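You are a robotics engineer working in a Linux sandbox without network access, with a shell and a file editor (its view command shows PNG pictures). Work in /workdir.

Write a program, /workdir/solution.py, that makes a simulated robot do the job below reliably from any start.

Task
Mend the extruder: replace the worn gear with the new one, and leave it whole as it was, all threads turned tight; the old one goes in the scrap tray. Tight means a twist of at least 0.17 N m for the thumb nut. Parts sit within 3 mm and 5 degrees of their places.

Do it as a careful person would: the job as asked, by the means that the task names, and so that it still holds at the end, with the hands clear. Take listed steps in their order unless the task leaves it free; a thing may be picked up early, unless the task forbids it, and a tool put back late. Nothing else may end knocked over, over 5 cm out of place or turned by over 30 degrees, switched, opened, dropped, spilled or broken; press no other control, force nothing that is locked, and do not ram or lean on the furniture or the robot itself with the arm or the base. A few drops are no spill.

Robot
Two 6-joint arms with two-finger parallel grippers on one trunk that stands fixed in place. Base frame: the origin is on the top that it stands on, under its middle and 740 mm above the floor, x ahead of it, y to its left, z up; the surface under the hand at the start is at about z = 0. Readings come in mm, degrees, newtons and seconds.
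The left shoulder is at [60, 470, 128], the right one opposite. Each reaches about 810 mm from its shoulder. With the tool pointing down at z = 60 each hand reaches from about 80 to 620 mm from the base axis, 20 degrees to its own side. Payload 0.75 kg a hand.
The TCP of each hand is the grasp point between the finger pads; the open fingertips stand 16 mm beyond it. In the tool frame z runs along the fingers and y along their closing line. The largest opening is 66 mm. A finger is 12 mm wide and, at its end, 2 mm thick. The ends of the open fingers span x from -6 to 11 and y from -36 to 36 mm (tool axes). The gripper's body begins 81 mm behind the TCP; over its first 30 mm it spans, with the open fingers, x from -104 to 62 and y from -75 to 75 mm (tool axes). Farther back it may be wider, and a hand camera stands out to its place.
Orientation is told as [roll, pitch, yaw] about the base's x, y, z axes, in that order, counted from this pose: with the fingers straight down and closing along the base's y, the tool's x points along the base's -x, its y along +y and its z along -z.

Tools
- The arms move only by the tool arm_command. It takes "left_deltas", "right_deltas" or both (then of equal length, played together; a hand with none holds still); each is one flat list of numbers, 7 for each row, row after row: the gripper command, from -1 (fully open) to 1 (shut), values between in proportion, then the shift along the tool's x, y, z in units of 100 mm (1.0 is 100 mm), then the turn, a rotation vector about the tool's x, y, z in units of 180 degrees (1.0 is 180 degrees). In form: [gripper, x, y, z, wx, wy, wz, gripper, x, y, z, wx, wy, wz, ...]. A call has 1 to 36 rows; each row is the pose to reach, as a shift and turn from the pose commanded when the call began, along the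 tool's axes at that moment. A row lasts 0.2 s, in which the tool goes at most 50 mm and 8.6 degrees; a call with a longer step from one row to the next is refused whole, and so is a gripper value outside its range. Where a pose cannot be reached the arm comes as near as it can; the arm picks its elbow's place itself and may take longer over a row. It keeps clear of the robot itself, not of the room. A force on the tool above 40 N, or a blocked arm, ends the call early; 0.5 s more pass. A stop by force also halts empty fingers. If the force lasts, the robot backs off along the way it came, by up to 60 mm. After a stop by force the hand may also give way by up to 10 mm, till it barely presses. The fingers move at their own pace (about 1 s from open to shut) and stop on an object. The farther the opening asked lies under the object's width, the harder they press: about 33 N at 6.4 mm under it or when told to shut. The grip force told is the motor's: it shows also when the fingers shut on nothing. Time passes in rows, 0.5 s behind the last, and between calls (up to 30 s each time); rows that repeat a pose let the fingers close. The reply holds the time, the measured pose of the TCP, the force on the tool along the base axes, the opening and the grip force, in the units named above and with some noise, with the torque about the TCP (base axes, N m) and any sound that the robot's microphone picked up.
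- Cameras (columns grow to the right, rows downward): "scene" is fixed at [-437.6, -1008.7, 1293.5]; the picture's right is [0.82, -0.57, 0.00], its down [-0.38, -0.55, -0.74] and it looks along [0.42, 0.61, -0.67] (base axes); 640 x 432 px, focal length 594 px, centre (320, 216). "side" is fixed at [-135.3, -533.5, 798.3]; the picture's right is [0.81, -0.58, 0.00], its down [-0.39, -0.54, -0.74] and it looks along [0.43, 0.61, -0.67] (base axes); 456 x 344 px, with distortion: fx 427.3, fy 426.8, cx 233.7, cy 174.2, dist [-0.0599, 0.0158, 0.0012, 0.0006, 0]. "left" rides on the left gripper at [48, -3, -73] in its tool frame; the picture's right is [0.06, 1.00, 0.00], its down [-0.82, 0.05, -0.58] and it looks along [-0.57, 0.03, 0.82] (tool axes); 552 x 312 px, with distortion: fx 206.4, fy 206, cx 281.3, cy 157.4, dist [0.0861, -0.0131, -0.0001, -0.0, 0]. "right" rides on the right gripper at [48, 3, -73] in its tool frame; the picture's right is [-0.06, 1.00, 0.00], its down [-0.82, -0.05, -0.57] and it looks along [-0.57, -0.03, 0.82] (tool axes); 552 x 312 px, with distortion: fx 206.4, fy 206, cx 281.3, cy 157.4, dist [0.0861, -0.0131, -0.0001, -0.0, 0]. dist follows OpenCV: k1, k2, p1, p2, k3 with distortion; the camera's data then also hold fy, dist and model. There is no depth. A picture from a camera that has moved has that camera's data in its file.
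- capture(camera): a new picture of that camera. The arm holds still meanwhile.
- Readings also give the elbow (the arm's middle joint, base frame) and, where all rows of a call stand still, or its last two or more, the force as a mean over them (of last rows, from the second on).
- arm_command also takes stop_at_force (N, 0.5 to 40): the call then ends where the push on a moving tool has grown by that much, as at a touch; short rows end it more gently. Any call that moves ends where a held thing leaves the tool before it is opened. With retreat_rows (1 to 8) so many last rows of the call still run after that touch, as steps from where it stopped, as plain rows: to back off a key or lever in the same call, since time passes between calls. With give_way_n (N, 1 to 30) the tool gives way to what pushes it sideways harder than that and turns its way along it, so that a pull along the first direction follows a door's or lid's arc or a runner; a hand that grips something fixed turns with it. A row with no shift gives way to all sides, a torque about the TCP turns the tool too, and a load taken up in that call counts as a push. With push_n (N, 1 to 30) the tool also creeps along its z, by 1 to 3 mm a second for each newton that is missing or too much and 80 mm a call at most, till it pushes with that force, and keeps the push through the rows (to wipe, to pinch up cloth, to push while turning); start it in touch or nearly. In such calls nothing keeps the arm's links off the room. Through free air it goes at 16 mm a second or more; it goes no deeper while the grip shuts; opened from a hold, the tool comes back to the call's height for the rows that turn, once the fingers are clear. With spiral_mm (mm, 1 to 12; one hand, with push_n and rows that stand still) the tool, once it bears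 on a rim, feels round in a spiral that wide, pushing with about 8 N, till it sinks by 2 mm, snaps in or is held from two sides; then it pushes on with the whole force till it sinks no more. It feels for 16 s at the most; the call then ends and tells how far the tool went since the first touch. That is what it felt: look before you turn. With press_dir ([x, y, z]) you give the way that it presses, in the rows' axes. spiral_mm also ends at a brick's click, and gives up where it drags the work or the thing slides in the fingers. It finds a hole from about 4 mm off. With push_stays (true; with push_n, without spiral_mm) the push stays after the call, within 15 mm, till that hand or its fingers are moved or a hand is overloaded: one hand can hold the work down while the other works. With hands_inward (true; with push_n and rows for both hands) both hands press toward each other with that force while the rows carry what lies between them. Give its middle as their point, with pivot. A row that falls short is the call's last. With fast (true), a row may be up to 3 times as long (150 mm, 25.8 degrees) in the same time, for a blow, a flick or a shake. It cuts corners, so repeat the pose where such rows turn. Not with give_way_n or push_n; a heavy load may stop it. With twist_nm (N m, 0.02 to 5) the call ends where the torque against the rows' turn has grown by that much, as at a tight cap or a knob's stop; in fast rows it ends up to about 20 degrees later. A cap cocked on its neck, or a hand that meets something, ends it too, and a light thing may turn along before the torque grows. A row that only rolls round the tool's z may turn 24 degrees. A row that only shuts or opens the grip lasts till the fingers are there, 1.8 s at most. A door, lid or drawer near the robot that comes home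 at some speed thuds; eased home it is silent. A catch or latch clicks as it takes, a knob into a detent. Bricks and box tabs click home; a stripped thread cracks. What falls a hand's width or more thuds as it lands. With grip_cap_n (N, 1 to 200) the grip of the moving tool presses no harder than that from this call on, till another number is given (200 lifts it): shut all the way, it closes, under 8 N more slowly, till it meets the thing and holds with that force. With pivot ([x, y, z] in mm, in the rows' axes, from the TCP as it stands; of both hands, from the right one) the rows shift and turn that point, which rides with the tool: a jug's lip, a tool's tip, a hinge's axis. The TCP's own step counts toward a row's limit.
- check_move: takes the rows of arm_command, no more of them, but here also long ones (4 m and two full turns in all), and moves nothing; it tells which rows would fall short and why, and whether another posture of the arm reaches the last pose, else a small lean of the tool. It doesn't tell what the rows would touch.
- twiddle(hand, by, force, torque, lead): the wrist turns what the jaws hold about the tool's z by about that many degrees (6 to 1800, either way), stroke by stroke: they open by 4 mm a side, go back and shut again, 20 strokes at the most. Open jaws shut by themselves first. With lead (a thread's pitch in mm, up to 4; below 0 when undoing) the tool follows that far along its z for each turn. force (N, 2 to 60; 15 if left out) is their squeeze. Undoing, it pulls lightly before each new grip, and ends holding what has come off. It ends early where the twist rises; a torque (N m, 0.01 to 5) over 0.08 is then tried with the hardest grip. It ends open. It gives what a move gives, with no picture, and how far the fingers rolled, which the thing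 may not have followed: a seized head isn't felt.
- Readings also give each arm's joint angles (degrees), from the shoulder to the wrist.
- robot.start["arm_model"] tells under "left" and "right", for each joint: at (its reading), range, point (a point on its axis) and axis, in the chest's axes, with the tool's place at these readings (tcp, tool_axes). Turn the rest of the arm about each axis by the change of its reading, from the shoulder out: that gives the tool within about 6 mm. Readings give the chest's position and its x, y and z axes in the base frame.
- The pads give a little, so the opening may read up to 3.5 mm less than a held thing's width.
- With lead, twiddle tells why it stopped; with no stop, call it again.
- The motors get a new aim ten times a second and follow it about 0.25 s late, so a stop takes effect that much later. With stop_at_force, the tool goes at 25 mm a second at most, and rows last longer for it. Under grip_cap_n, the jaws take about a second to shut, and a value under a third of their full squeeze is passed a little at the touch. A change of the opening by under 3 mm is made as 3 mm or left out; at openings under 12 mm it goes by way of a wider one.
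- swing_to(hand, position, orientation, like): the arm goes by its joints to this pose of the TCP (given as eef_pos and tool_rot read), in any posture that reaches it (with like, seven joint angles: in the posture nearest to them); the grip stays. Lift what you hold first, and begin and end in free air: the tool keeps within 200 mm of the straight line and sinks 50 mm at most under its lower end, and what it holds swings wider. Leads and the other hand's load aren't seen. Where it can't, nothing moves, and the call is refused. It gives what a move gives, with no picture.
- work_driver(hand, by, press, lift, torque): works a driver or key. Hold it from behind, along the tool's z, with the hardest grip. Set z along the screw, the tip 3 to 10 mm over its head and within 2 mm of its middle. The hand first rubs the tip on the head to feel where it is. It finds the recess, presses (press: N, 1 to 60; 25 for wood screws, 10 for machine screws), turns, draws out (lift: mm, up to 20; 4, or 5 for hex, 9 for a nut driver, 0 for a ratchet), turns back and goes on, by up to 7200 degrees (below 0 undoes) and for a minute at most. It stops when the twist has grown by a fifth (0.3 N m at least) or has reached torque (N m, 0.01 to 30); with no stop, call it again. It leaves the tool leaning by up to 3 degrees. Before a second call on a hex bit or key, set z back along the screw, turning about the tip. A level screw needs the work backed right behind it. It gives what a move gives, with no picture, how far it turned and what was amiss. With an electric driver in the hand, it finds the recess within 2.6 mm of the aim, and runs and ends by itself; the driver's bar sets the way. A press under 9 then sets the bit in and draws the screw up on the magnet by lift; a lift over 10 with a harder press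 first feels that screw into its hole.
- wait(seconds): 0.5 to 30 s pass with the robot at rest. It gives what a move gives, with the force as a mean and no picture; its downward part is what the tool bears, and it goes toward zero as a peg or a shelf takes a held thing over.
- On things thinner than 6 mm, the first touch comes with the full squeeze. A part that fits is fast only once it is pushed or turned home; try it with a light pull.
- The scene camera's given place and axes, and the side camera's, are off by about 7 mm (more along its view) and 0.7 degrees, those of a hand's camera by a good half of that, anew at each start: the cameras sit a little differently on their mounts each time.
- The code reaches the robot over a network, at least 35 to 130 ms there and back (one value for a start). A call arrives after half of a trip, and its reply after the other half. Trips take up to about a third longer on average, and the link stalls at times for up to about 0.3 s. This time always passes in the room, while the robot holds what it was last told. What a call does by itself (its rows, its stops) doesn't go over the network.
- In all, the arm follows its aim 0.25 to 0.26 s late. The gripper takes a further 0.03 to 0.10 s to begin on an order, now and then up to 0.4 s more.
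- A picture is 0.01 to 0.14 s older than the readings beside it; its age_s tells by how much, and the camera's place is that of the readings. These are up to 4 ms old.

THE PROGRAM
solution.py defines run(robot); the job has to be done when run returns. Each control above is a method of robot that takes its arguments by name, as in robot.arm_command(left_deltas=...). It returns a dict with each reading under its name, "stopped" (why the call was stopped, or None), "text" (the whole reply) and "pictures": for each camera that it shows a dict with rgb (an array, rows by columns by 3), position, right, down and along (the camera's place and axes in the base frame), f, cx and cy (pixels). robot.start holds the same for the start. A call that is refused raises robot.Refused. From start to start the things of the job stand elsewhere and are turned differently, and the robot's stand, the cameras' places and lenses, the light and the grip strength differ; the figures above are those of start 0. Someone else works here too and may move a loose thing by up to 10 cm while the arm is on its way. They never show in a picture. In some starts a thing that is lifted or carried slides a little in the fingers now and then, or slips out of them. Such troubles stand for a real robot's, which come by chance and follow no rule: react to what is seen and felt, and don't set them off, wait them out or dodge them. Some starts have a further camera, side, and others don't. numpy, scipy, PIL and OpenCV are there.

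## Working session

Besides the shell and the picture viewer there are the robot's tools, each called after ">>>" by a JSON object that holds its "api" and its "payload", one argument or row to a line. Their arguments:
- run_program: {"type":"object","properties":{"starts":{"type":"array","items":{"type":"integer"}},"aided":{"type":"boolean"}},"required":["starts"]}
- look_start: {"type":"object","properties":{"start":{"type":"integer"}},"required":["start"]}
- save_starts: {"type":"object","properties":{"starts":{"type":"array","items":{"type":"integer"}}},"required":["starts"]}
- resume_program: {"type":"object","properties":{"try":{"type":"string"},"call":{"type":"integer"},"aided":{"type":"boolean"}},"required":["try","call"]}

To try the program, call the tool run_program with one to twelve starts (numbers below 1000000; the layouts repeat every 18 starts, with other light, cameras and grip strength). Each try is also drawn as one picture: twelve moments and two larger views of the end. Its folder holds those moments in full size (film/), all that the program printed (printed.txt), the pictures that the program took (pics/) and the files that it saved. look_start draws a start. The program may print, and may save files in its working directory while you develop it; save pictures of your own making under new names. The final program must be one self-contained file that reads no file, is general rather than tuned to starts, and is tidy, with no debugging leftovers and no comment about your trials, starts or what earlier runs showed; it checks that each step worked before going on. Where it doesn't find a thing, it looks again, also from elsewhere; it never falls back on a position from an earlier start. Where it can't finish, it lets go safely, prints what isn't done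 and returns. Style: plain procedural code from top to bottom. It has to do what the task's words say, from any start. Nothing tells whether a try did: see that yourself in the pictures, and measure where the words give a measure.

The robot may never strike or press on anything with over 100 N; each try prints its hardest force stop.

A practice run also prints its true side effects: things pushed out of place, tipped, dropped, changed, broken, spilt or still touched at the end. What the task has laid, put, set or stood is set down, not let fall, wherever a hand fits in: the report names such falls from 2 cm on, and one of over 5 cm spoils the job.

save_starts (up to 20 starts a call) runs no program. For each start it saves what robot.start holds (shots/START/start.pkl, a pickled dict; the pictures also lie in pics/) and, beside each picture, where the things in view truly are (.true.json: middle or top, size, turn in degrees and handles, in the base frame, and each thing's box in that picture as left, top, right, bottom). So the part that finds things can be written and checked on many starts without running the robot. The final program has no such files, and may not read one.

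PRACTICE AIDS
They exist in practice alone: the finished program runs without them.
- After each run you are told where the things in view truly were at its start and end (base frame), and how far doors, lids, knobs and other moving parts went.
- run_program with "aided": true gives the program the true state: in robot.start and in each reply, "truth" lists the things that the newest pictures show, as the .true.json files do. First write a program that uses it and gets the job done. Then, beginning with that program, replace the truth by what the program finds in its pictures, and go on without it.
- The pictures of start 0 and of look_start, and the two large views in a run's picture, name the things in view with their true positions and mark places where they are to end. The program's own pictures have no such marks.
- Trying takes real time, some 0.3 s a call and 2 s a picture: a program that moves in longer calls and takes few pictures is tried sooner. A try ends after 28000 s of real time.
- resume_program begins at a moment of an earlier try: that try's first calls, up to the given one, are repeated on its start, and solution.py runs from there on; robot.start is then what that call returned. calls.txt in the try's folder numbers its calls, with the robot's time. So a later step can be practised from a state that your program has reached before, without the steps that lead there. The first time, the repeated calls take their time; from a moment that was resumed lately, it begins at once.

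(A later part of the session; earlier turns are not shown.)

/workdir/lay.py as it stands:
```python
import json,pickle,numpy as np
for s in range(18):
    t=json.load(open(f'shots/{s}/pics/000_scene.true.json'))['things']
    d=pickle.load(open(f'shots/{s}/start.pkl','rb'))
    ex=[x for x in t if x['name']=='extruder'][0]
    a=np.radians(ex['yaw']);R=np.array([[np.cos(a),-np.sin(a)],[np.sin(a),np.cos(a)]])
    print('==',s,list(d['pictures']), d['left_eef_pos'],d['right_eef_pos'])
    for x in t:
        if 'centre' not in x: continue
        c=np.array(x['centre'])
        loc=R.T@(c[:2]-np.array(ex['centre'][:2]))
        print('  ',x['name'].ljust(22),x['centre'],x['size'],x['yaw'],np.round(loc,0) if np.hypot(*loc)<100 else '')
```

View /workdir/pics/m0.png

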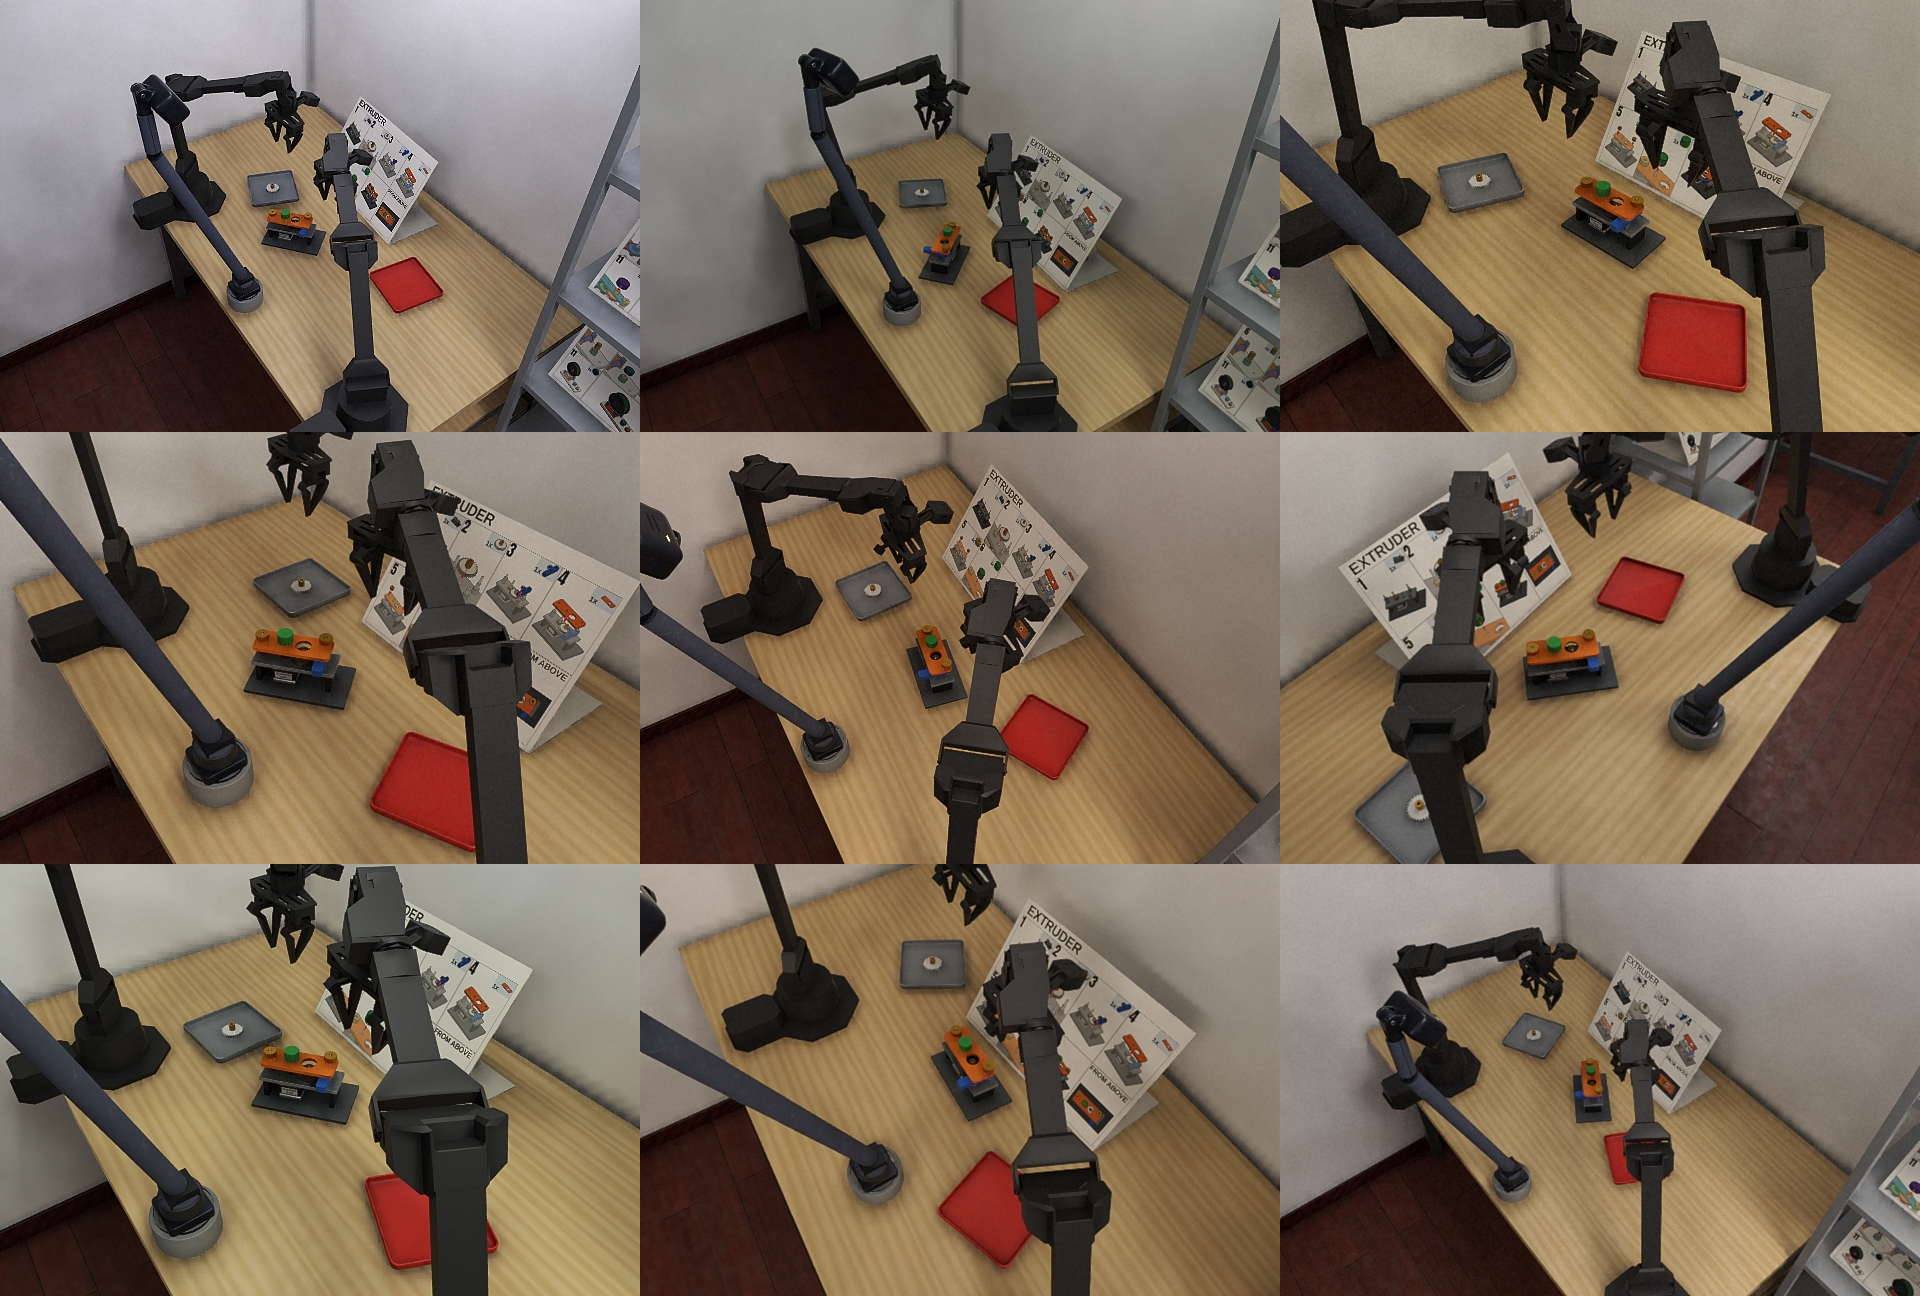

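```bash
cd /workdir; python3 lay.py | grep -E "==|extruder  |new gear|scrap|leaflet" | tail -32; python3 - <<'E'
import pickle,cv2,numpy as np
for s in range(18):
    d=pickle.load(open(f'/workdir/shots/{s}/start.pkl','rb'))
    p=d['pictures']
    print(s,p['scene']['position'],p['scene']['f'],p['scene']['rgb'].shape,'|',p['left']['rgb'].shape,p['left']['f'],p['left']['cx'],p['left']['cy'],p['left'].get('dist'),p['left'].get('model'), d['chest position'])
E
```

```text
   extruder leaflet       [605.0, 28.0, 133.0] [420.0, 193.0, 265.0] -87.0 
== 12 ['scene', 'right', 'left', 'side'] [296.2, 192.4, 291.0] [337.7, -99.1, 234.4]
   extruder               [332.0, 81.0, 50.0] [180.0, 104.0, 100.0] -141.0 [0. 0.]
   new gear               [428.0, 339.0, 15.0] [47.0, 48.0, 22.0] -90.0 
   extruder leaflet       [566.0, -17.0, 133.0] [420.0, 193.0, 265.0] -95.0 
   scrap tray             [283.0, -268.0, 8.0] [160.0, 160.0, 16.0] -57.0 
== 13 ['scene', 'right', 'left', 'side'] [427.8, 405.2, 235.4] [288.2, -26.3, 234.1]
   extruder               [322.0, 142.0, 50.0] [180.0, 104.0, 100.0] -122.0 [0. 0.]
   new gear               [309.0, 405.0, 15.0] [47.0, 48.0, 22.0] -112.0 
   scrap tray             [221.0, -150.0, 8.0] [160.0, 160.0, 16.0] -91.0 
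   extruder leaflet       [545.0, 170.0, 133.0] [420.0, 193.0, 265.0] -87.0 
== 14 ['scene', 'right', 'left', 'side'] [345.6, 70.0, 234.1] [298.9, -188.1, 275.2]
   extruder               [304.0, -51.0, 50.0] [180.0, 104.0, 100.0] -78.0 [0. 0.]
   new gear               [339.0, 281.0, 15.0] [47.0, 48.0, 22.0] -79.0 
   extruder leaflet       [553.0, 65.0, 133.0] [420.0, 193.0, 265.0] -91.0 
   scrap tray             [429.0, -296.0, 8.0] [160.0, 160.0, 16.0] -57.0 
== 15 ['scene', 'right', 'left', 'side'] [331.1, 120.0, 235.1] [319.5, -148.0, 235.7]
   extruder               [312.0, 22.0, 50.0] [180.0, 104.0, 100.0] -85.0 [0. 0.]
   new gear               [348.0, 363.0, 15.0] [47.0, 48.0, 22.0] -128.0 
   scrap tray             [445.0, -274.0, 8.0] [160.0, 160.0, 16.0] -103.0 
   extruder leaflet       [588.0, 148.0, 133.0] [420.0, 193.0, 265.0] -91.0 
== 16 ['scene', 'right', 'left', 'side'] [283.0, 308.6, 342.4] [395.5, -469.9, 203.1]
   extruder               [209.0, 209.0, 50.0] [180.0, 104.0, 100.0] -85.0 [0. 0.]
   new gear               [409.0, 466.0, 15.0] [47.0, 48.0, 22.0] -92.0 
   spool stand leaflet    [525.0, -815.0, 173.0] [420.0, 193.0, 265.0] -90.0 
   extruder leaflet       [515.0, 63.0, 133.0] [420.0, 193.0, 265.0] -92.0 
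   scrap tray             [258.0, -94.0, 8.0] [160.0, 160.0, 16.0] -68.0 
== 17 ['scene', 'right', 'left', 'side'] [307.1, 174.9, 280.9] [286.0, -43.2, 270.7]
   extruder               [302.0, 88.0, 50.0] [180.0, 104.0, 100.0] -155.0 [0. 0.]
   new gear               [386.0, 397.0, 15.0] [47.0, 48.0, 22.0] -121.0 
   scrap tray             [280.0, -179.0, 8.0] [160.0, 160.0, 16.0] -116.0 
   extruder leaflet       [552.0, 44.0, 133.0] [420.0, 193.0, 265.0] -95.0 
0 [ -437.6 -1008.7  1293.5] 593.5 (432, 640, 3) | (312, 552, 3) 206.4 281.3 157.4 [ 0.0861 -0.0131 -0.0001 -0.      0.    ] radial [-0.1, 0.1, 128.0]
1 [ -492.7 -1056.1  1116.3] 593.5 (432, 640, 3) | (312, 552, 3) 206.4 281.3 157.4 [ 0.0861 -0.0131 -0.0001 -0.      0.    ] radial [0.2, -0.1, 128.0]
2 [-189.4 -447.9  711. ] 533.7 (432, 640, 3) | (312, 552, 3) 206.4 281.3 157.4 [ 0.0861 -0.0131 -0.0001 -0.      0.    ] radial [0.1, 0.1, 128.1]
3 [-206.9 -539.9  715.5] 587.1 (432, 640, 3) | (312, 552, 3) 206.4 281.3 157.4 [ 0.0861 -0.0131 -0.0001 -0.      0.    ] radial [-0.0, -0.0, 128.1]
4 [ -43.9 -670.8 1181.6] 593.5 (432, 640, 3) | (312, 552, 3) 206.4 281.3 157.4 [ 0.0861 -0.0131 -0.0001 -0.      0.    ] radial [-0.1, -0.1, 128.2]
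5 [-169.7  508.5  878.8] 534.2 (432, 640, 3) | (312, 552, 3) 206.4 281.3 157.4 [ 0.0861 -0.0131 -0.0001 -0.      0.    ] radial [-0.1, 0.0, 128.0]
6 [-124.8 -523.9  710.4] 563.2 (432, 640, 3) | (312, 552, 3) 206.4 281.3 157.4 [ 0.0861 -0.0131 -0.0001 -0.      0.    ] radial [0.3, 0.0, 127.8]
7 [ -47.9 -384.1  898.9] 498.4 (432, 640, 3) | (312, 552, 3) 206.4 281.3 157.4 [ 0.0861 -0.0131 -0.0001 -0.      0.    ] radial [-0.1, 0.1, 128.1]
8 [-322.8 -770.1 1397. ] 593.5 (432, 640, 3) | (312, 552, 3) 206.4 281.3 157.4 [ 0.0861 -0.0131 -0.0001 -0.      0.    ] radial [-0.1, -0.0, 128.0]
9 [  11.9 -570.8  736.8] 491.1 (432, 640, 3) | (312, 552, 3) 206.4 281.3 157.4 [ 0.0861 -0.0131 -0.0001 -0.      0.    ] radial [-0.1, 0.2, 127.9]
10 [-411.8 -774.8 1016.9] 593.5 (432, 640, 3) | (312, 552, 3) 206.4 281.3 157.4 [ 0.0861 -0.0131 -0.0001 -0.      0.    ] radial [-0.0, -0.0, 128.1]
11 [-165.6  411.9  822.6] 554.0 (432, 640, 3) | (312, 552, 3) 206.4 281.3 157.4 [ 0.0861 -0.0131 -0.0001 -0.      0.    ] radial [0.1, 0.1, 128.0]
12 [-70.6 436.4 875.2] 593.5 (432, 640, 3) | (312, 552, 3) 206.4 281.3 157.4 [ 0.0861 -0.0131 -0.0001 -0.      0.    ] radial [0.1, -0.1, 128.1]
13 [-129.2 -429.3  734.4] 513.3 (432, 640, 3) | (312, 552, 3) 206.4 281.3 157.4 [ 0.0861 -0.0131 -0.0001 -0.      0.    ] radial [0.0, -0.1, 128.1]
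14 [-510.6 -791.5  820.5] 593.5 (432, 640, 3) | (312, 552, 3) 206.4 281.3 157.4 [ 0.0861 -0.0131 -0.0001 -0.      0.    ] radial [-0.1, -0.1, 128.1]
15 [-150.4 -425.8  881.9] 593.5 (432, 640, 3) | (312, 552, 3) 206.4 281.3 157.4 [ 0.0861 -0.0131 -0.0001 -0.      0.    ] radial [-0.1, -0.0, 128.0]
16 [-421.4 -623.5 1194.7] 593.5 (432, 640, 3) | (312, 552, 3) 206.4 281.3 157.4 [ 0.0861 -0.0131 -0.0001 -0.      0.    ] radial [0.0, -0.0, 128.1]
17 [-46.5 528.4 874. ] 555.9 (432, 640, 3) | (312, 552, 3) 206.4 281.3 157.4 [ 0.0861 -0.0131 -0.0001 -0.      0.    ] radial [0.1, 0.1, 127.9]
```

```bash
mkdir -p /workdir/dev; cd /workdir; cat > dev/base.py <<'E'
import numpy as np, cv2, pickle, time
from scipy.spatial.transform import Rotation as Rot
R0=np.diag([-1.,1.,-1.])
def rpy(r,p,y): return Rot.from_euler('xyz',[r,p,y],degrees=True).as_matrix()@R0
class B: pass
S=B()
def init(robot):
    S.robot=robot; S.last=robot.start; S.grip={'left':-1,'right':-1}; S.n=0
def pose(h): return np.array(S.last[h+'_eef_pos'],float), rpy(*S.last[h+'_tool_rot'])
def show(tag,h):
    r=S.last
    print(tag,'t',r['time'],r[h+'_eef_pos'],r[h+'_tool_rot'],'F',r[h+'_wrist_force'],'M',r[h+'_moment'],'w',r[h+'_width'],r[h+'_grip_force'],'stop',r['stopped'])
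def rel(h,d,w=(0,0,0),grip=None,step=35,astep=7,hold=1,**kw):
    p,R=pose(h)
    if grip is not None: S.grip[h]=grip
    d=R.T@np.array(d,float); w=R.T@np.array(w,float)
    n=int(max(1,np.ceil(np.linalg.norm(d)/step),np.ceil(np.linalg.norm(w)/astep)))
    rows=[]
    for i in list(range(1,n+1))+[n]*hold:
        rows+=[S.grip[h],*(d*i/n/100),*(w*i/n/180)]
    S.last=S.robot.arm_command(**{h+'_deltas':[float(x) for x in rows]},**kw)
    return S.last
def goto(h,p1,R1,**kw):
    p,R=pose(h)
    return rel(h,np.array(p1)-p,Rot.from_matrix(R1@R.T).as_rotvec(degrees=True),**kw)
def cap(c,name=None):
    r=S.robot.capture(camera=c); S.last=r
    if name:
        pickle.dump({k:v for k,v in r.items()},open(name+'.pkl','wb'))
    return r['pictures'][c]
E
cat dev/base.py > solution.py; cat >> solution.py <<'E'
def run(robot):
    init(robot)
    print([m for m in dir(robot) if not m.startswith('_')])
    r=goto('right',[300,-250,250],rpy(0,0,0)); show('r','right')
    print(r['text']); print(r.keys(), r['pictures'].keys())
    k=0
    for z,x in((290,470),(190,420)):
        for y in (290,190,90,-10):
            goto('left',[x,y,z],rpy(0,-40,-5)); show('l','left')
            cap('left',f'leaf{k}'); k+=1
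    print(S.last['text'])
    goto('left',[300,150,250],rpy(0,0,0))
    for p,r in (([242,126,220],(0,0,40)),([242,126,160],(0,0,40)),([242,126,160],(0,30,40)),([200,90,150],(0,-20,40)),([242,126,160],(0,0,-50))):
        goto('left',p,rpy(*r)); show('l','left'); cap('left',f'ex{k}'); k+=1
    goto('left',[300,300,200],rpy(0,0,0))
    goto('left',[309,370,70],rpy(0,0,0)); show('l','left'); cap('left',f'ex{k}'); k+=1
    goto('left',[309,370,70],rpy(0,30,0)); show('l','left'); cap('left',f'ex{k}'); k+=1
    goto('left',[300,300,200],rpy(0,0,0))
    cap('scene')
E
```

```text
(no output)
```

>>> {"api": "run_program", "payload": {
  "starts": [0],
  "aided": true
}}

```text
start 0: the program crashed; ended at 4 s after 3 calls; force stops 0; side effects: none; picture: runs/003_start0/film.png
truly, at the start (base frame, mm): extruder middle [242.0, 126.0, 50.0], turned -50.0 degrees; new gear middle [309.0, 370.0, 15.0], turned -112.0 degrees; idler lever middle [254.0, 93.0, 73.0], turned -50.0 degrees; extruder cover middle [235.0, 135.0, 83.0], turned -50.0 degrees; thumb nut middle [200.0, 177.0, 93.0], turned -50.0 degrees; thumb nut middle [281.0, 104.0, 92.0], turned -50.0 degrees; feed knob middle [226.0, 146.0, 99.0], turned -50.0 degrees; worn gear middle [246.0, 121.0, 68.0], turned -50.0 degrees; extruder tray top [404.0, -216.0, 4.0], turned -99.0 degrees; scrap tray middle [404.0, -216.0, 8.0], turned -99.0 degrees; extruder spares tray middle [309.0, 370.0, 8.0], turned -112.0 degrees; extruder leaflet middle [579.0, 141.0, 133.0], turned -95.0 degrees
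truly, at the end (base frame, mm): extruder middle [242.0, 126.0, 50.0], turned -50.0 degrees; new gear middle [309.0, 370.0, 15.0], turned -112.0 degrees; idler lever middle [254.0, 93.0, 73.0], turned -50.0 degrees; extruder cover middle [235.0, 135.0, 83.0], turned -50.0 degrees; thumb nut middle [200.0, 177.0, 93.0], turned -50.0 degrees; thumb nut middle [281.0, 104.0, 92.0], turned -50.0 degrees; feed knob middle [226.0, 146.0, 99.0], turned -50.0 degrees; worn gear middle [246.0, 121.0, 68.0], turned -50.0 degrees; extruder tray top [404.0, -216.0, 4.0], turned -99.0 degrees; scrap tray middle [404.0, -216.0, 8.0], turned -99.0 degrees; extruder leaflet middle [579.0, 141.0, 133.0], turned -95.0 degrees; extruder spares tray middle [309.0, 370.0, 8.0], turned -112.0 degrees
['Refused', 'start']
r t 2.2 [301.2, -249.5, 246.7] [0.1, 0.4, -0.1] F [7.5, 7.2, 4.7] M [-0.29, 0.19, 0.0] w 65.9 0.0 stop None
time: 2.2
left_eef_pos: [277.9, 220.6, 297.2]
left_tool_rot: [0.7, 0.3, -0.1]
left_wrist_force: [-0.1, 0.3, -0.4]
left_moment: [0.03, 0.1, -0.06]
left_width: 65.9
left_grip_force: 0.2
left_joint angles: [49.0, -3.6, 0.0, 80.9, -0.2, 103.4, 48.9]
left_elbow: [87.2, 438.9, 431.0]
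right_eef_pos: [301.2, -249.5, 246.7]
right_tool_rot: [0.1, 0.4, -0.1]
right_wrist_force: [7.5, 7.2, 4.7]
right_moment: [-0.29, 0.19, 0.0]
right_width: 65.9
right_grip_force: 0.0
right_joint angles: [42.2, -6.0, 0.0, 93.3, 0.4, 92.9, 42.3]
right_elbow: [81.0, -451.1, 433.0]
right joints allow a turn about the tool's z of: [130.0, -210.0]
chest position: [-0.1, 0.1, 128.0]
chest axes: [[1.0, 0.0, 0.0], [0.0, 1.0, 0.0], [0.0, 0.0, 1.0]]
dict_keys(['stopped', 'text', 'time', 'left_eef_pos', 'left_tool_rot', 'left_wrist_force', 'left_moment', 'left_width', 'left_grip_force', 'left_joint angles', 'left_elbow', 'right_eef_pos', 'right_tool_rot', 'right_wrist_force', 'right_moment', 'right_width', 'right_grip_force', 'right_joint angles', 'right_elbow', "right joints allow a turn about the tool's z of", 'chest position', 'chest axes', 'truth', 'pictures']) dict_keys([])
l t 4.2 [469.5, 290.3, 288.4] [-0.3, -39.4, -4.7] F [5.5, -2.8, 5.0] M [0.08, 0.28, 0.07] w 65.9 0.1 stop None
Traceback (most recent call last):
  File "solution.py", line 39, in run
    goto('left',[x,y,z],rpy(0,-40,-5)); show('l','left')
    ~~~~^^^^^^^^^^^^^^^^^^^^^^^^^^^^^^
  File "solution.py", line 24, in goto
    p,R=pose(h)
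        ~~~~^^^
  File "solution.py", line 9, in pose
    def pose(h): return np.array(S.last[h+'_eef_pos'],float), rpy(*S.last[h+'_tool_rot'])
                                 ~~~~~~^^^^^^^^^^^^^^
KeyError: 'left_eef_pos'
```

```bash
cd /workdir; python3 - <<'E'
import re
for f in ('dev/base.py','solution.py'):
    s=open(f).read()
    s=s.replace("r=S.robot.capture(camera=c); S.last=r","r=S.robot.capture(camera=c)")
    s=s.replace("pickle.dump({k:v for k,v in r.items()},","pickle.dump({**S.last,**r},")
    s=s.replace("    print(S.last['text'])\n","    r=robot.capture(camera='left'); print(r.keys(), r['text'])\n")
    open(f,'w').write(s)
E
```

```text
(no output)
```

>>> {"api": "run_program", "payload": {
  "starts": [0],
  "aided": true
}}

```text
start 0: the program ran to its end; ended at 38 s after 36 calls; force stops 0; side effects: none; picture: runs/004_start0/film.png
truly, at the start (base frame, mm): extruder middle [242.0, 126.0, 50.0], turned -50.0 degrees; new gear middle [309.0, 370.0, 15.0], turned -112.0 degrees; idler lever middle [254.0, 93.0, 73.0], turned -50.0 degrees; extruder cover middle [235.0, 135.0, 83.0], turned -50.0 degrees; thumb nut middle [200.0, 177.0, 93.0], turned -50.0 degrees; thumb nut middle [281.0, 104.0, 92.0], turned -50.0 degrees; feed knob middle [226.0, 146.0, 99.0], turned -50.0 degrees; worn gear middle [246.0, 121.0, 68.0], turned -50.0 degrees; extruder tray top [404.0, -216.0, 4.0], turned -99.0 degrees; scrap tray middle [404.0, -216.0, 8.0], turned -99.0 degrees; extruder spares tray middle [309.0, 370.0, 8.0], turned -112.0 degrees; extruder leaflet middle [579.0, 141.0, 133.0], turned -95.0 degrees
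truly, at the end (base frame, mm): extruder middle [242.0, 126.0, 50.0], turned -50.0 degrees; new gear middle [309.0, 370.0, 15.0], turned -112.0 degrees; idler lever middle [254.0, 93.0, 73.0], turned -50.0 degrees; extruder cover middle [235.0, 135.0, 83.0], turned -50.0 degrees; thumb nut middle [200.0, 177.0, 93.0], turned -50.0 degrees; thumb nut middle [281.0, 104.0, 92.0], turned -50.0 degrees; feed knob middle [226.0, 146.0, 99.0], turned -50.0 degrees; worn gear middle [246.0, 121.0, 68.0], turned -50.0 degrees; extruder tray top [404.0, -216.0, 4.0], turned -99.0 degrees; extruder spares tray middle [309.0, 370.0, 8.0], turned -112.0 degrees; scrap tray middle [404.0, -216.0, 8.0], turned -99.0 degrees; extruder leaflet middle [579.0, 141.0, 133.0], turned -95.0 degrees
 0.0]
right_width: 65.9
right_grip_force: 0.0
right_joint angles: [42.2, -6.0, 0.0, 93.3, 0.4, 92.9, 42.3]
right_elbow: [81.0, -451.1, 433.0]
right joints allow a turn about the tool's z of: [130.0, -210.0]
chest position: [-0.1, 0.1, 128.0]
chest axes: [[1.0, 0.0, 0.0], [0.0, 1.0, 0.0], [0.0, 0.0, 1.0]]
dict_keys(['stopped', 'text', 'time', 'left_eef_pos', 'left_tool_rot', 'left_wrist_force', 'left_moment', 'left_width', 'left_grip_force', 'left_joint angles', 'left_elbow', 'right_eef_pos', 'right_tool_rot', 'right_wrist_force', 'right_moment', 'right_width', 'right_grip_force', 'right_joint angles', 'right_elbow', "right joints allow a turn about the tool's z of", 'chest position', 'chest axes', 'truth', 'pictures']) dict_keys([])
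l t 4.2 [469.5, 290.3, 288.4] [-0.3, -39.4, -4.7] F [5.5, -2.8, 5.0] M [0.08, 0.28, 0.07] w 65.9 0.1 stop None
l t 5.7 [470.3, 191.7, 290.2] [0.0, -40.1, -5.2] F [-7.6, 7.6, -5.3] M [-0.27, -0.16, -0.13] w 65.9 0.1 stop None
l t 7.2 [469.4, 88.8, 289.8] [0.3, -40.1, -5.6] F [-8.7, 13.6, -7.8] M [-0.29, -0.12, -0.22] w 65.9 0.0 stop None
l t 8.4 [472.0, 26.6, 289.6] [0.1, -40.1, -4.9] F [-3.8, 6.6, -1.2] M [-0.14, -0.16, -0.1] w 65.9 0.0 stop None
l t 11.3 [420.0, 289.7, 185.4] [0.0, -39.6, -4.6] F [7.3, -6.6, 0.8] M [0.26, 0.17, 0.11] w 65.9 0.0 stop None
l t 12.8 [417.3, 190.8, 192.8] [-0.3, -40.2, -4.9] F [-4.9, 7.7, -2.5] M [-0.3, -0.07, -0.18] w 65.9 0.0 stop None
l t 14.4 [419.1, 92.6, 189.2] [0.0, -40.1, -5.1] F [-5.6, 10.6, -3.0] M [-0.28, -0.06, -0.19] w 65.9 0.0 stop None
l t 15.9 [421.3, -9.8, 190.4] [0.3, -40.3, -5.3] F [-7.1, 17.0, -4.4] M [-0.19, -0.2, -0.19] w 65.9 0.1 stop None
dict_keys(['stopped', 'text', 'taken', 'truth', 'pictures']) taken
l t 20.2 [239.4, 126.4, 219.2] [0.5, -0.2, 39.9] F [6.5, -11.2, 4.1] M [0.27, 0.2, -0.01] w 65.9 0.1 stop None
l t 21.5 [241.1, 125.8, 169.2] [-1.0, 0.2, 39.8] F [-0.6, -0.9, 4.9] M [0.36, 0.05, -0.01] w 65.9 0.0 stop None
l t 23.4 [244.2, 125.7, 159.2] [-0.8, 29.7, 39.9] F [0.7, -0.6, 1.9] M [-0.08, -0.34, 0.17] w 65.9 0.1 stop None
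l t 25.9 [199.6, 93.2, 147.3] [0.6, -19.7, 39.6] F [-0.8, 7.1, -1.9] M [-0.27, 0.02, -0.08] w 65.9 0.0 stop None
l t 29.5 [238.3, 126.1, 151.6] [0.5, 1.1, -49.8] F [-1.7, -0.3, -5.6] M [-0.27, -0.24, -0.02] w 65.9 0.0 stop None
l t 33.8 [306.5, 370.3, 74.3] [-0.8, -0.4, 0.0] F [0.2, 0.3, 4.7] M [0.16, 0.34, -0.03] w 65.9 0.1 stop None
l t 35.7 [308.7, 370.1, 67.7] [0.4, 30.3, 0.2] F [-8.1, 2.3, -0.4] M [-0.01, -0.34, 0.01] w 65.9 0.0 stop None
```

```bash
cd /workdir; ls runs/004_start0 runs/004_start0/pics; cat > dev/mont.py <<'E'
import sys,pickle,cv2,numpy as np,glob
def load(f):
    if f.endswith('.pkl'):
        d=pickle.load(open(f,'rb')); p=list(d['pictures'].values())[0]; return np.ascontiguousarray(p['rgb'][...,::-1])
    return cv2.imread(f)
def mont(files,out,cols=2,scale=1,flip=False,crop=None,label=True):
    ims=[]
    for f in files:
        im=load(f) if isinstance(f,str) else f
        if crop: im=im[crop[1]:crop[3],crop[0]:crop[2]]
        if flip: im=im[::-1,::-1]
        im=cv2.resize(np.ascontiguousarray(im),None,fx=scale,fy=scale,interpolation=cv2.INTER_CUBIC)
        if label and isinstance(f,str): cv2.putText(im,f.split('/')[-1][:-4],(3,14),0,0.5,(0,255,255),1)
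        ims.append(im)
    H=max(i.shape[0] for i in ims);W=max(i.shape[1] for i in ims)
    ims=[cv2.copyMakeBorder(i,0,H-i.shape[0],0,W-i.shape[1],0) for i in ims]
    while len(ims)%cols: ims.append(np.zeros_like(ims[0]))
    cv2.imwrite(out,np.vstack([np.hstack(ims[i:i+cols]) for i in range(0,len(ims),cols)]))
if __name__=='__main__':
    import argparse
    a=argparse.ArgumentParser();a.add_argument('f',nargs='+');a.add_argument('-o',default='/workdir/pics/m.png');a.add_argument('-c',type=int,default=2);a.add_argument('-s',type=float,default=1);a.add_argument('--flip',action='store_true');a.add_argument('--crop',type=int,nargs=4)
    a=a.parse_args(); mont(a.f,a.o,a.c,a.s,a.flip,a.crop)
E
python3 dev/mont.py runs/004_start0/leaf{0,1,2,3,4,5,6,7}.pkl -s 1.6 --flip
```

```text
runs/004_start0:
calls.txt
ex10.pkl
ex11.pkl
ex12.pkl
ex13.pkl
ex14.pkl
ex8.pkl
ex9.pkl
film
film.png
leaf0.pkl
leaf1.pkl
leaf2.pkl
leaf3.pkl
leaf4.pkl
leaf5.pkl
leaf6.pkl
leaf7.pkl
pics
printed.txt
solution.py

runs/004_start0/pics:
000_left.json
000_left.png
000_right.json
000_right.png
000_scene.json
000_scene.png
000_side.json
000_side.png
003_left.json
003_left.png
006_left.json
006_left.png
008_left.json
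008_left.png
010_left.json
010_left.png
013_left.json
013_left.png
015_left.json
015_left.png
017_left.json
017_left.png
019_left.json
019_left.png
020_left.json
020_left.png
024_left.json
024_left.png
026_left.json
026_left.png
029_left.json
029_left.png
031_left.json
031_left.png
034_left.json
034_left.png
037_left.json
037_left.png
040_left.json
040_left.png
042_scene.json
042_scene.png
```

View /workdir/pics/m.png

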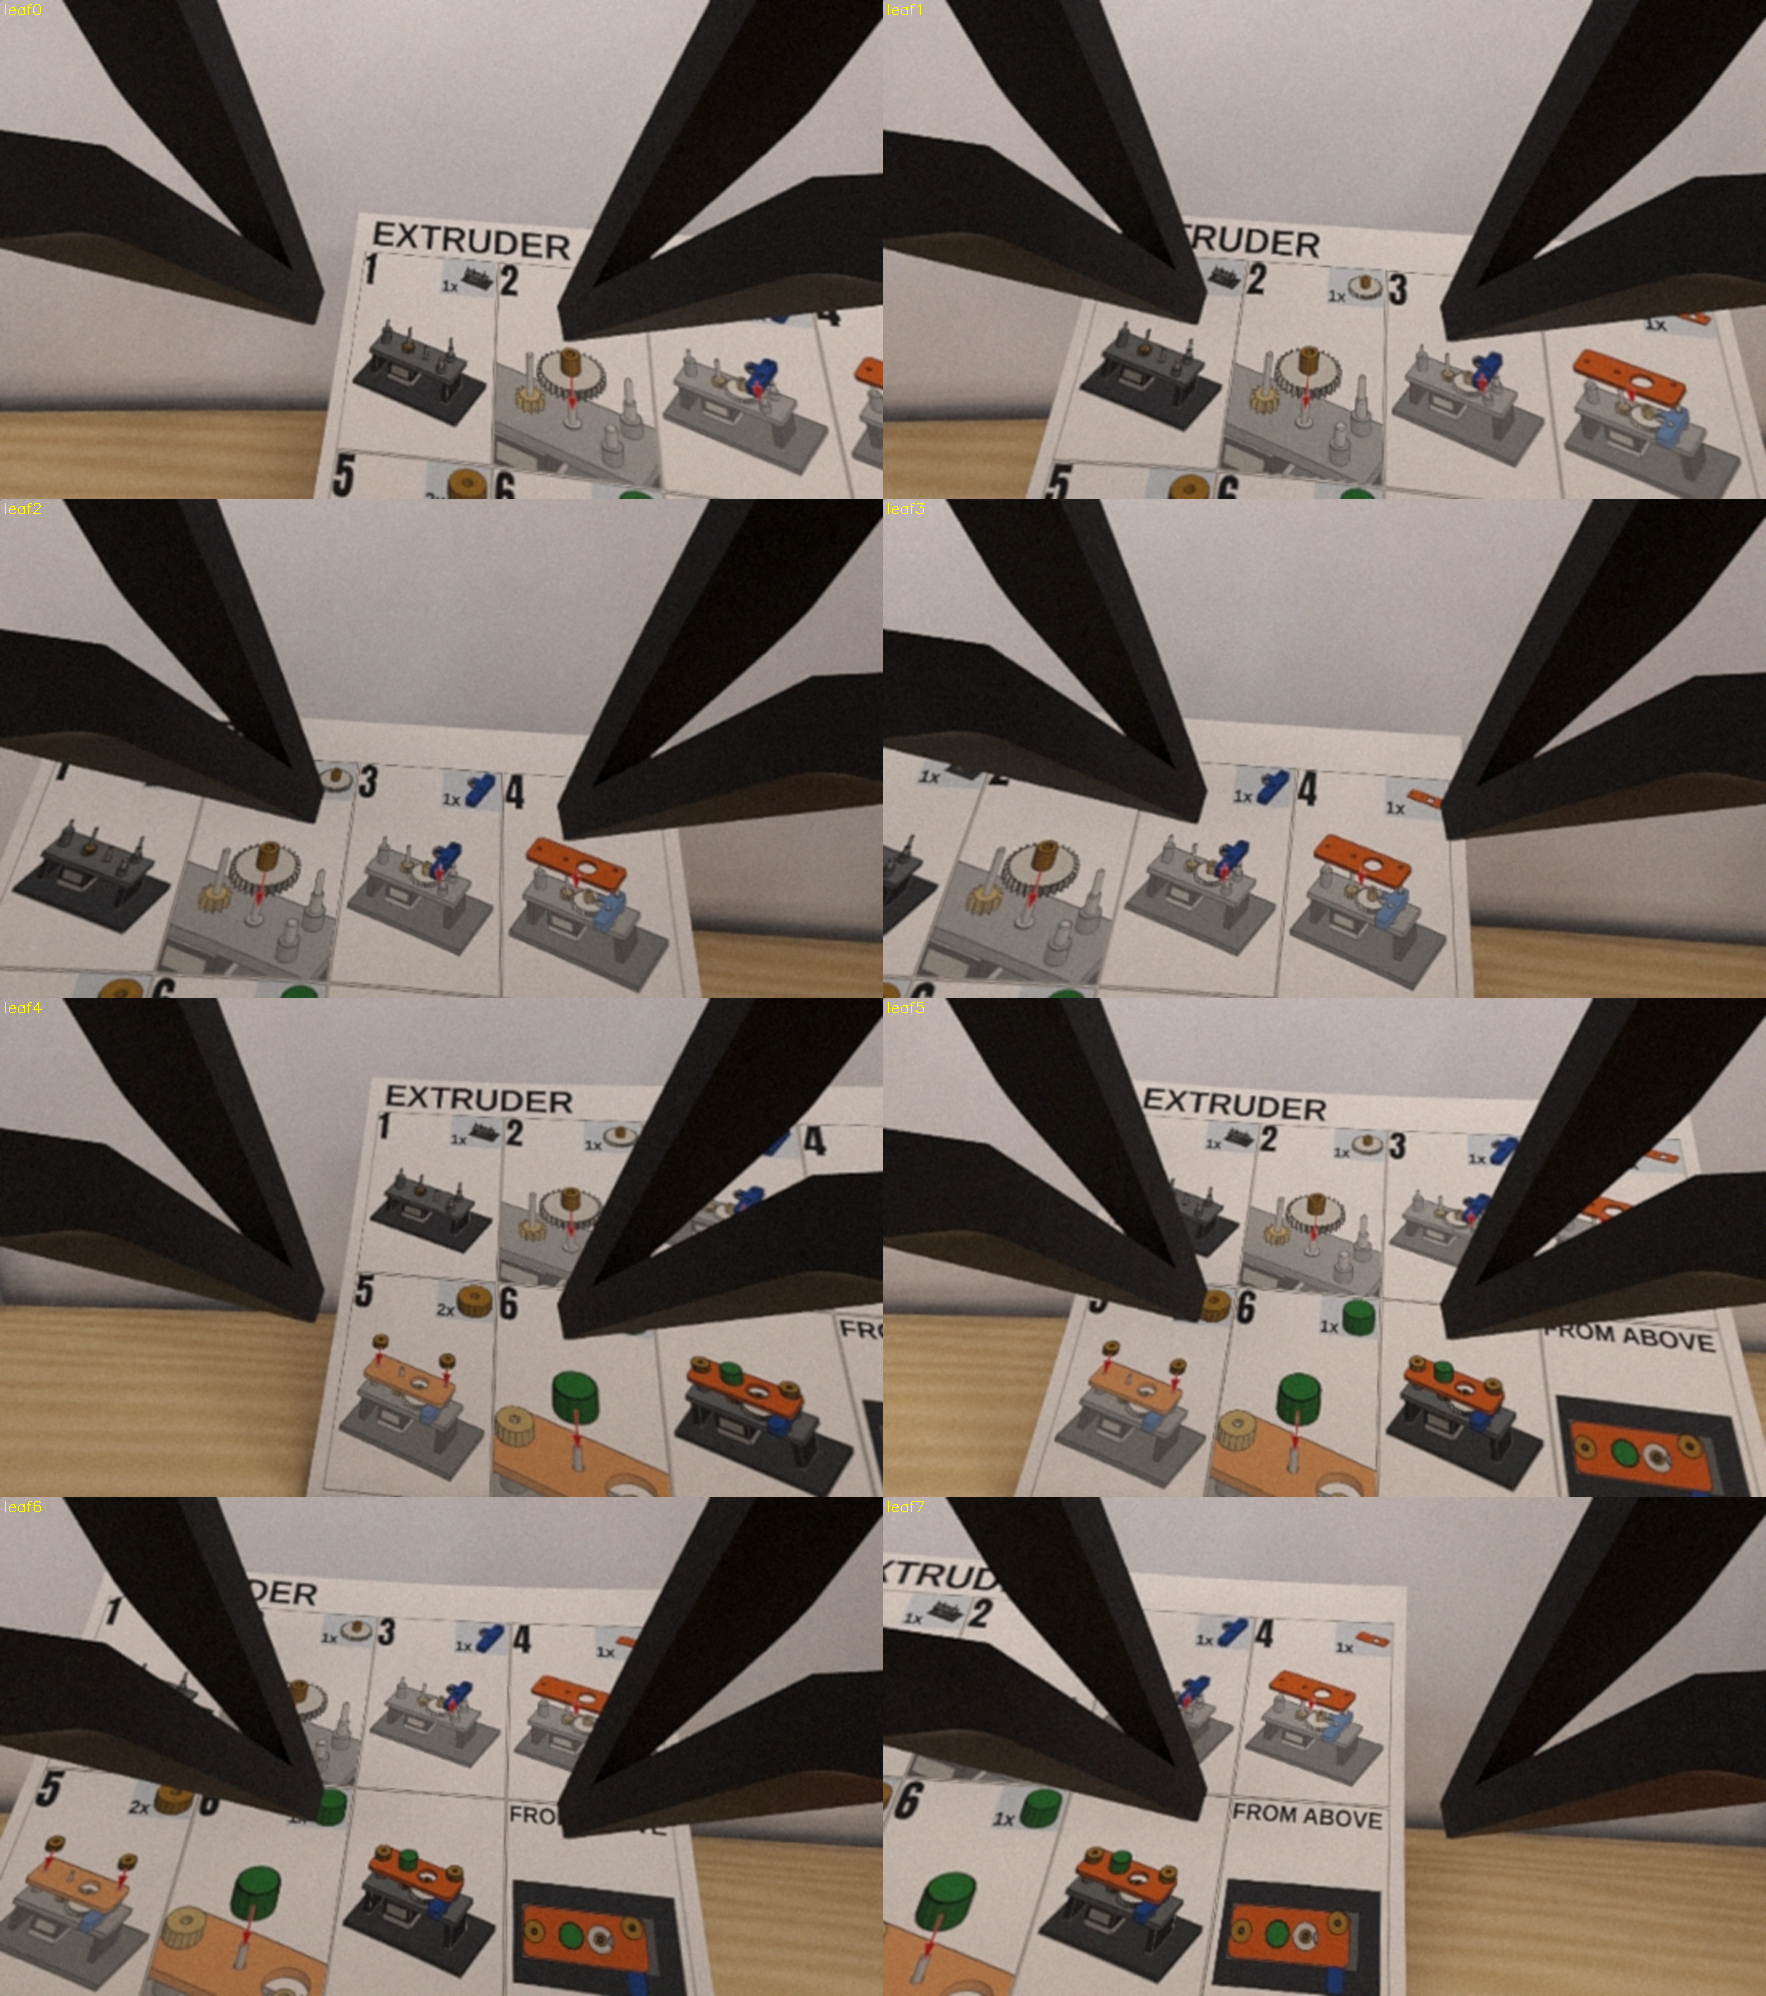

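```bash
cd /workdir; python3 dev/mont.py runs/004_start0/ex{8,9,10,11,12,13,14}.pkl -s 1.7; cat runs/004_start0/calls.txt | head -8; python3 -c "
import pickle
d=pickle.load(open('runs/004_start0/ex9.pkl','rb'));print(d['truth'])"
```

```text
1 2.2 s arm_command
2 4.2 s arm_command
3 4.3 s capture
4 5.7 s arm_command
5 5.8 s capture
6 7.2 s arm_command
7 7.3 s capture
8 8.4 s arm_command
[{'name': 'extruder', 'centre': [242.0, 126.0, 50.0], 'size': [180.0, 104.0, 100.0], 'yaw': -50.0, 'tilt': 0, 'foot_top_z': [0.0, 100.0]}, {'name': 'new gear', 'centre': [309.0, 370.0, 15.0], 'size': [47.0, 48.0, 22.0], 'yaw': -112.0, 'tilt': 0, 'foot_top_z': [4.0, 26.0]}, {'name': 'idler lever', 'centre': [254.0, 93.0, 73.0], 'size': [35.0, 76.0, 12.0], 'yaw': -50.0, 'tilt': 0, 'foot_top_z': [67.0, 79.0]}, {'name': 'extruder cover', 'centre': [235.0, 135.0, 83.0], 'size': [134.0, 52.0, 6.0], 'yaw': -50.0, 'tilt': 0, 'foot_top_z': [80.0, 86.0]}, {'name': 'thumb nut', 'centre': [200.0, 177.0, 93.0], 'size': [24.0, 24.0, 13.0], 'yaw': -50.0, 'tilt': 0, 'foot_top_z': [86.0, 99.0]}, {'name': 'thumb nut', 'centre': [281.0, 104.0, 92.0], 'size': [24.0, 24.0, 13.0], 'yaw': -50.0, 'tilt': 0, 'foot_top_z': [86.0, 99.0]}, {'name': 'feed knob', 'centre': [226.0, 146.0, 99.0], 'size': [28.0, 28.0, 18.0], 'yaw': -50.0, 'tilt': 0, 'foot_top_z': [90.0, 108.0]}, {'name': 'worn gear', 'centre': [246.0, 121.0, 68.0], 'size': [47.0, 48.0, 22.0], 'yaw': -50.0, 'tilt': 0, 'foot_top_z': [58.0, 79.0]}, {'name': 'extruder tray', 'top': [404.0, -216.0, 4.0], 'size': [154.0, 154.0], 'yaw': -99.0}, {'name': 'scrap tray', 'centre': [404.0, -216.0, 8.0], 'size': [160.0, 160.0, 16.0], 'yaw': -99.0, 'tilt': 0, 'foot_top_z': [0.0, 16.0]}, {'name': 'extruder spares tray', 'centre': [309.0, 370.0, 8.0], 'size': [160.0,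 160.0, 16.0], 'yaw': -112.0, 'tilt': 0, 'foot_top_z': [0.0, 16.0]}, {'name': 'extruder leaflet', 'centre': [579.0, 141.0, 133.0], 'size': [420.0, 193.0, 265.0], 'yaw': -95.0, 'tilt': 0, 'foot_top_z': [0.0, 265.0]}]
```

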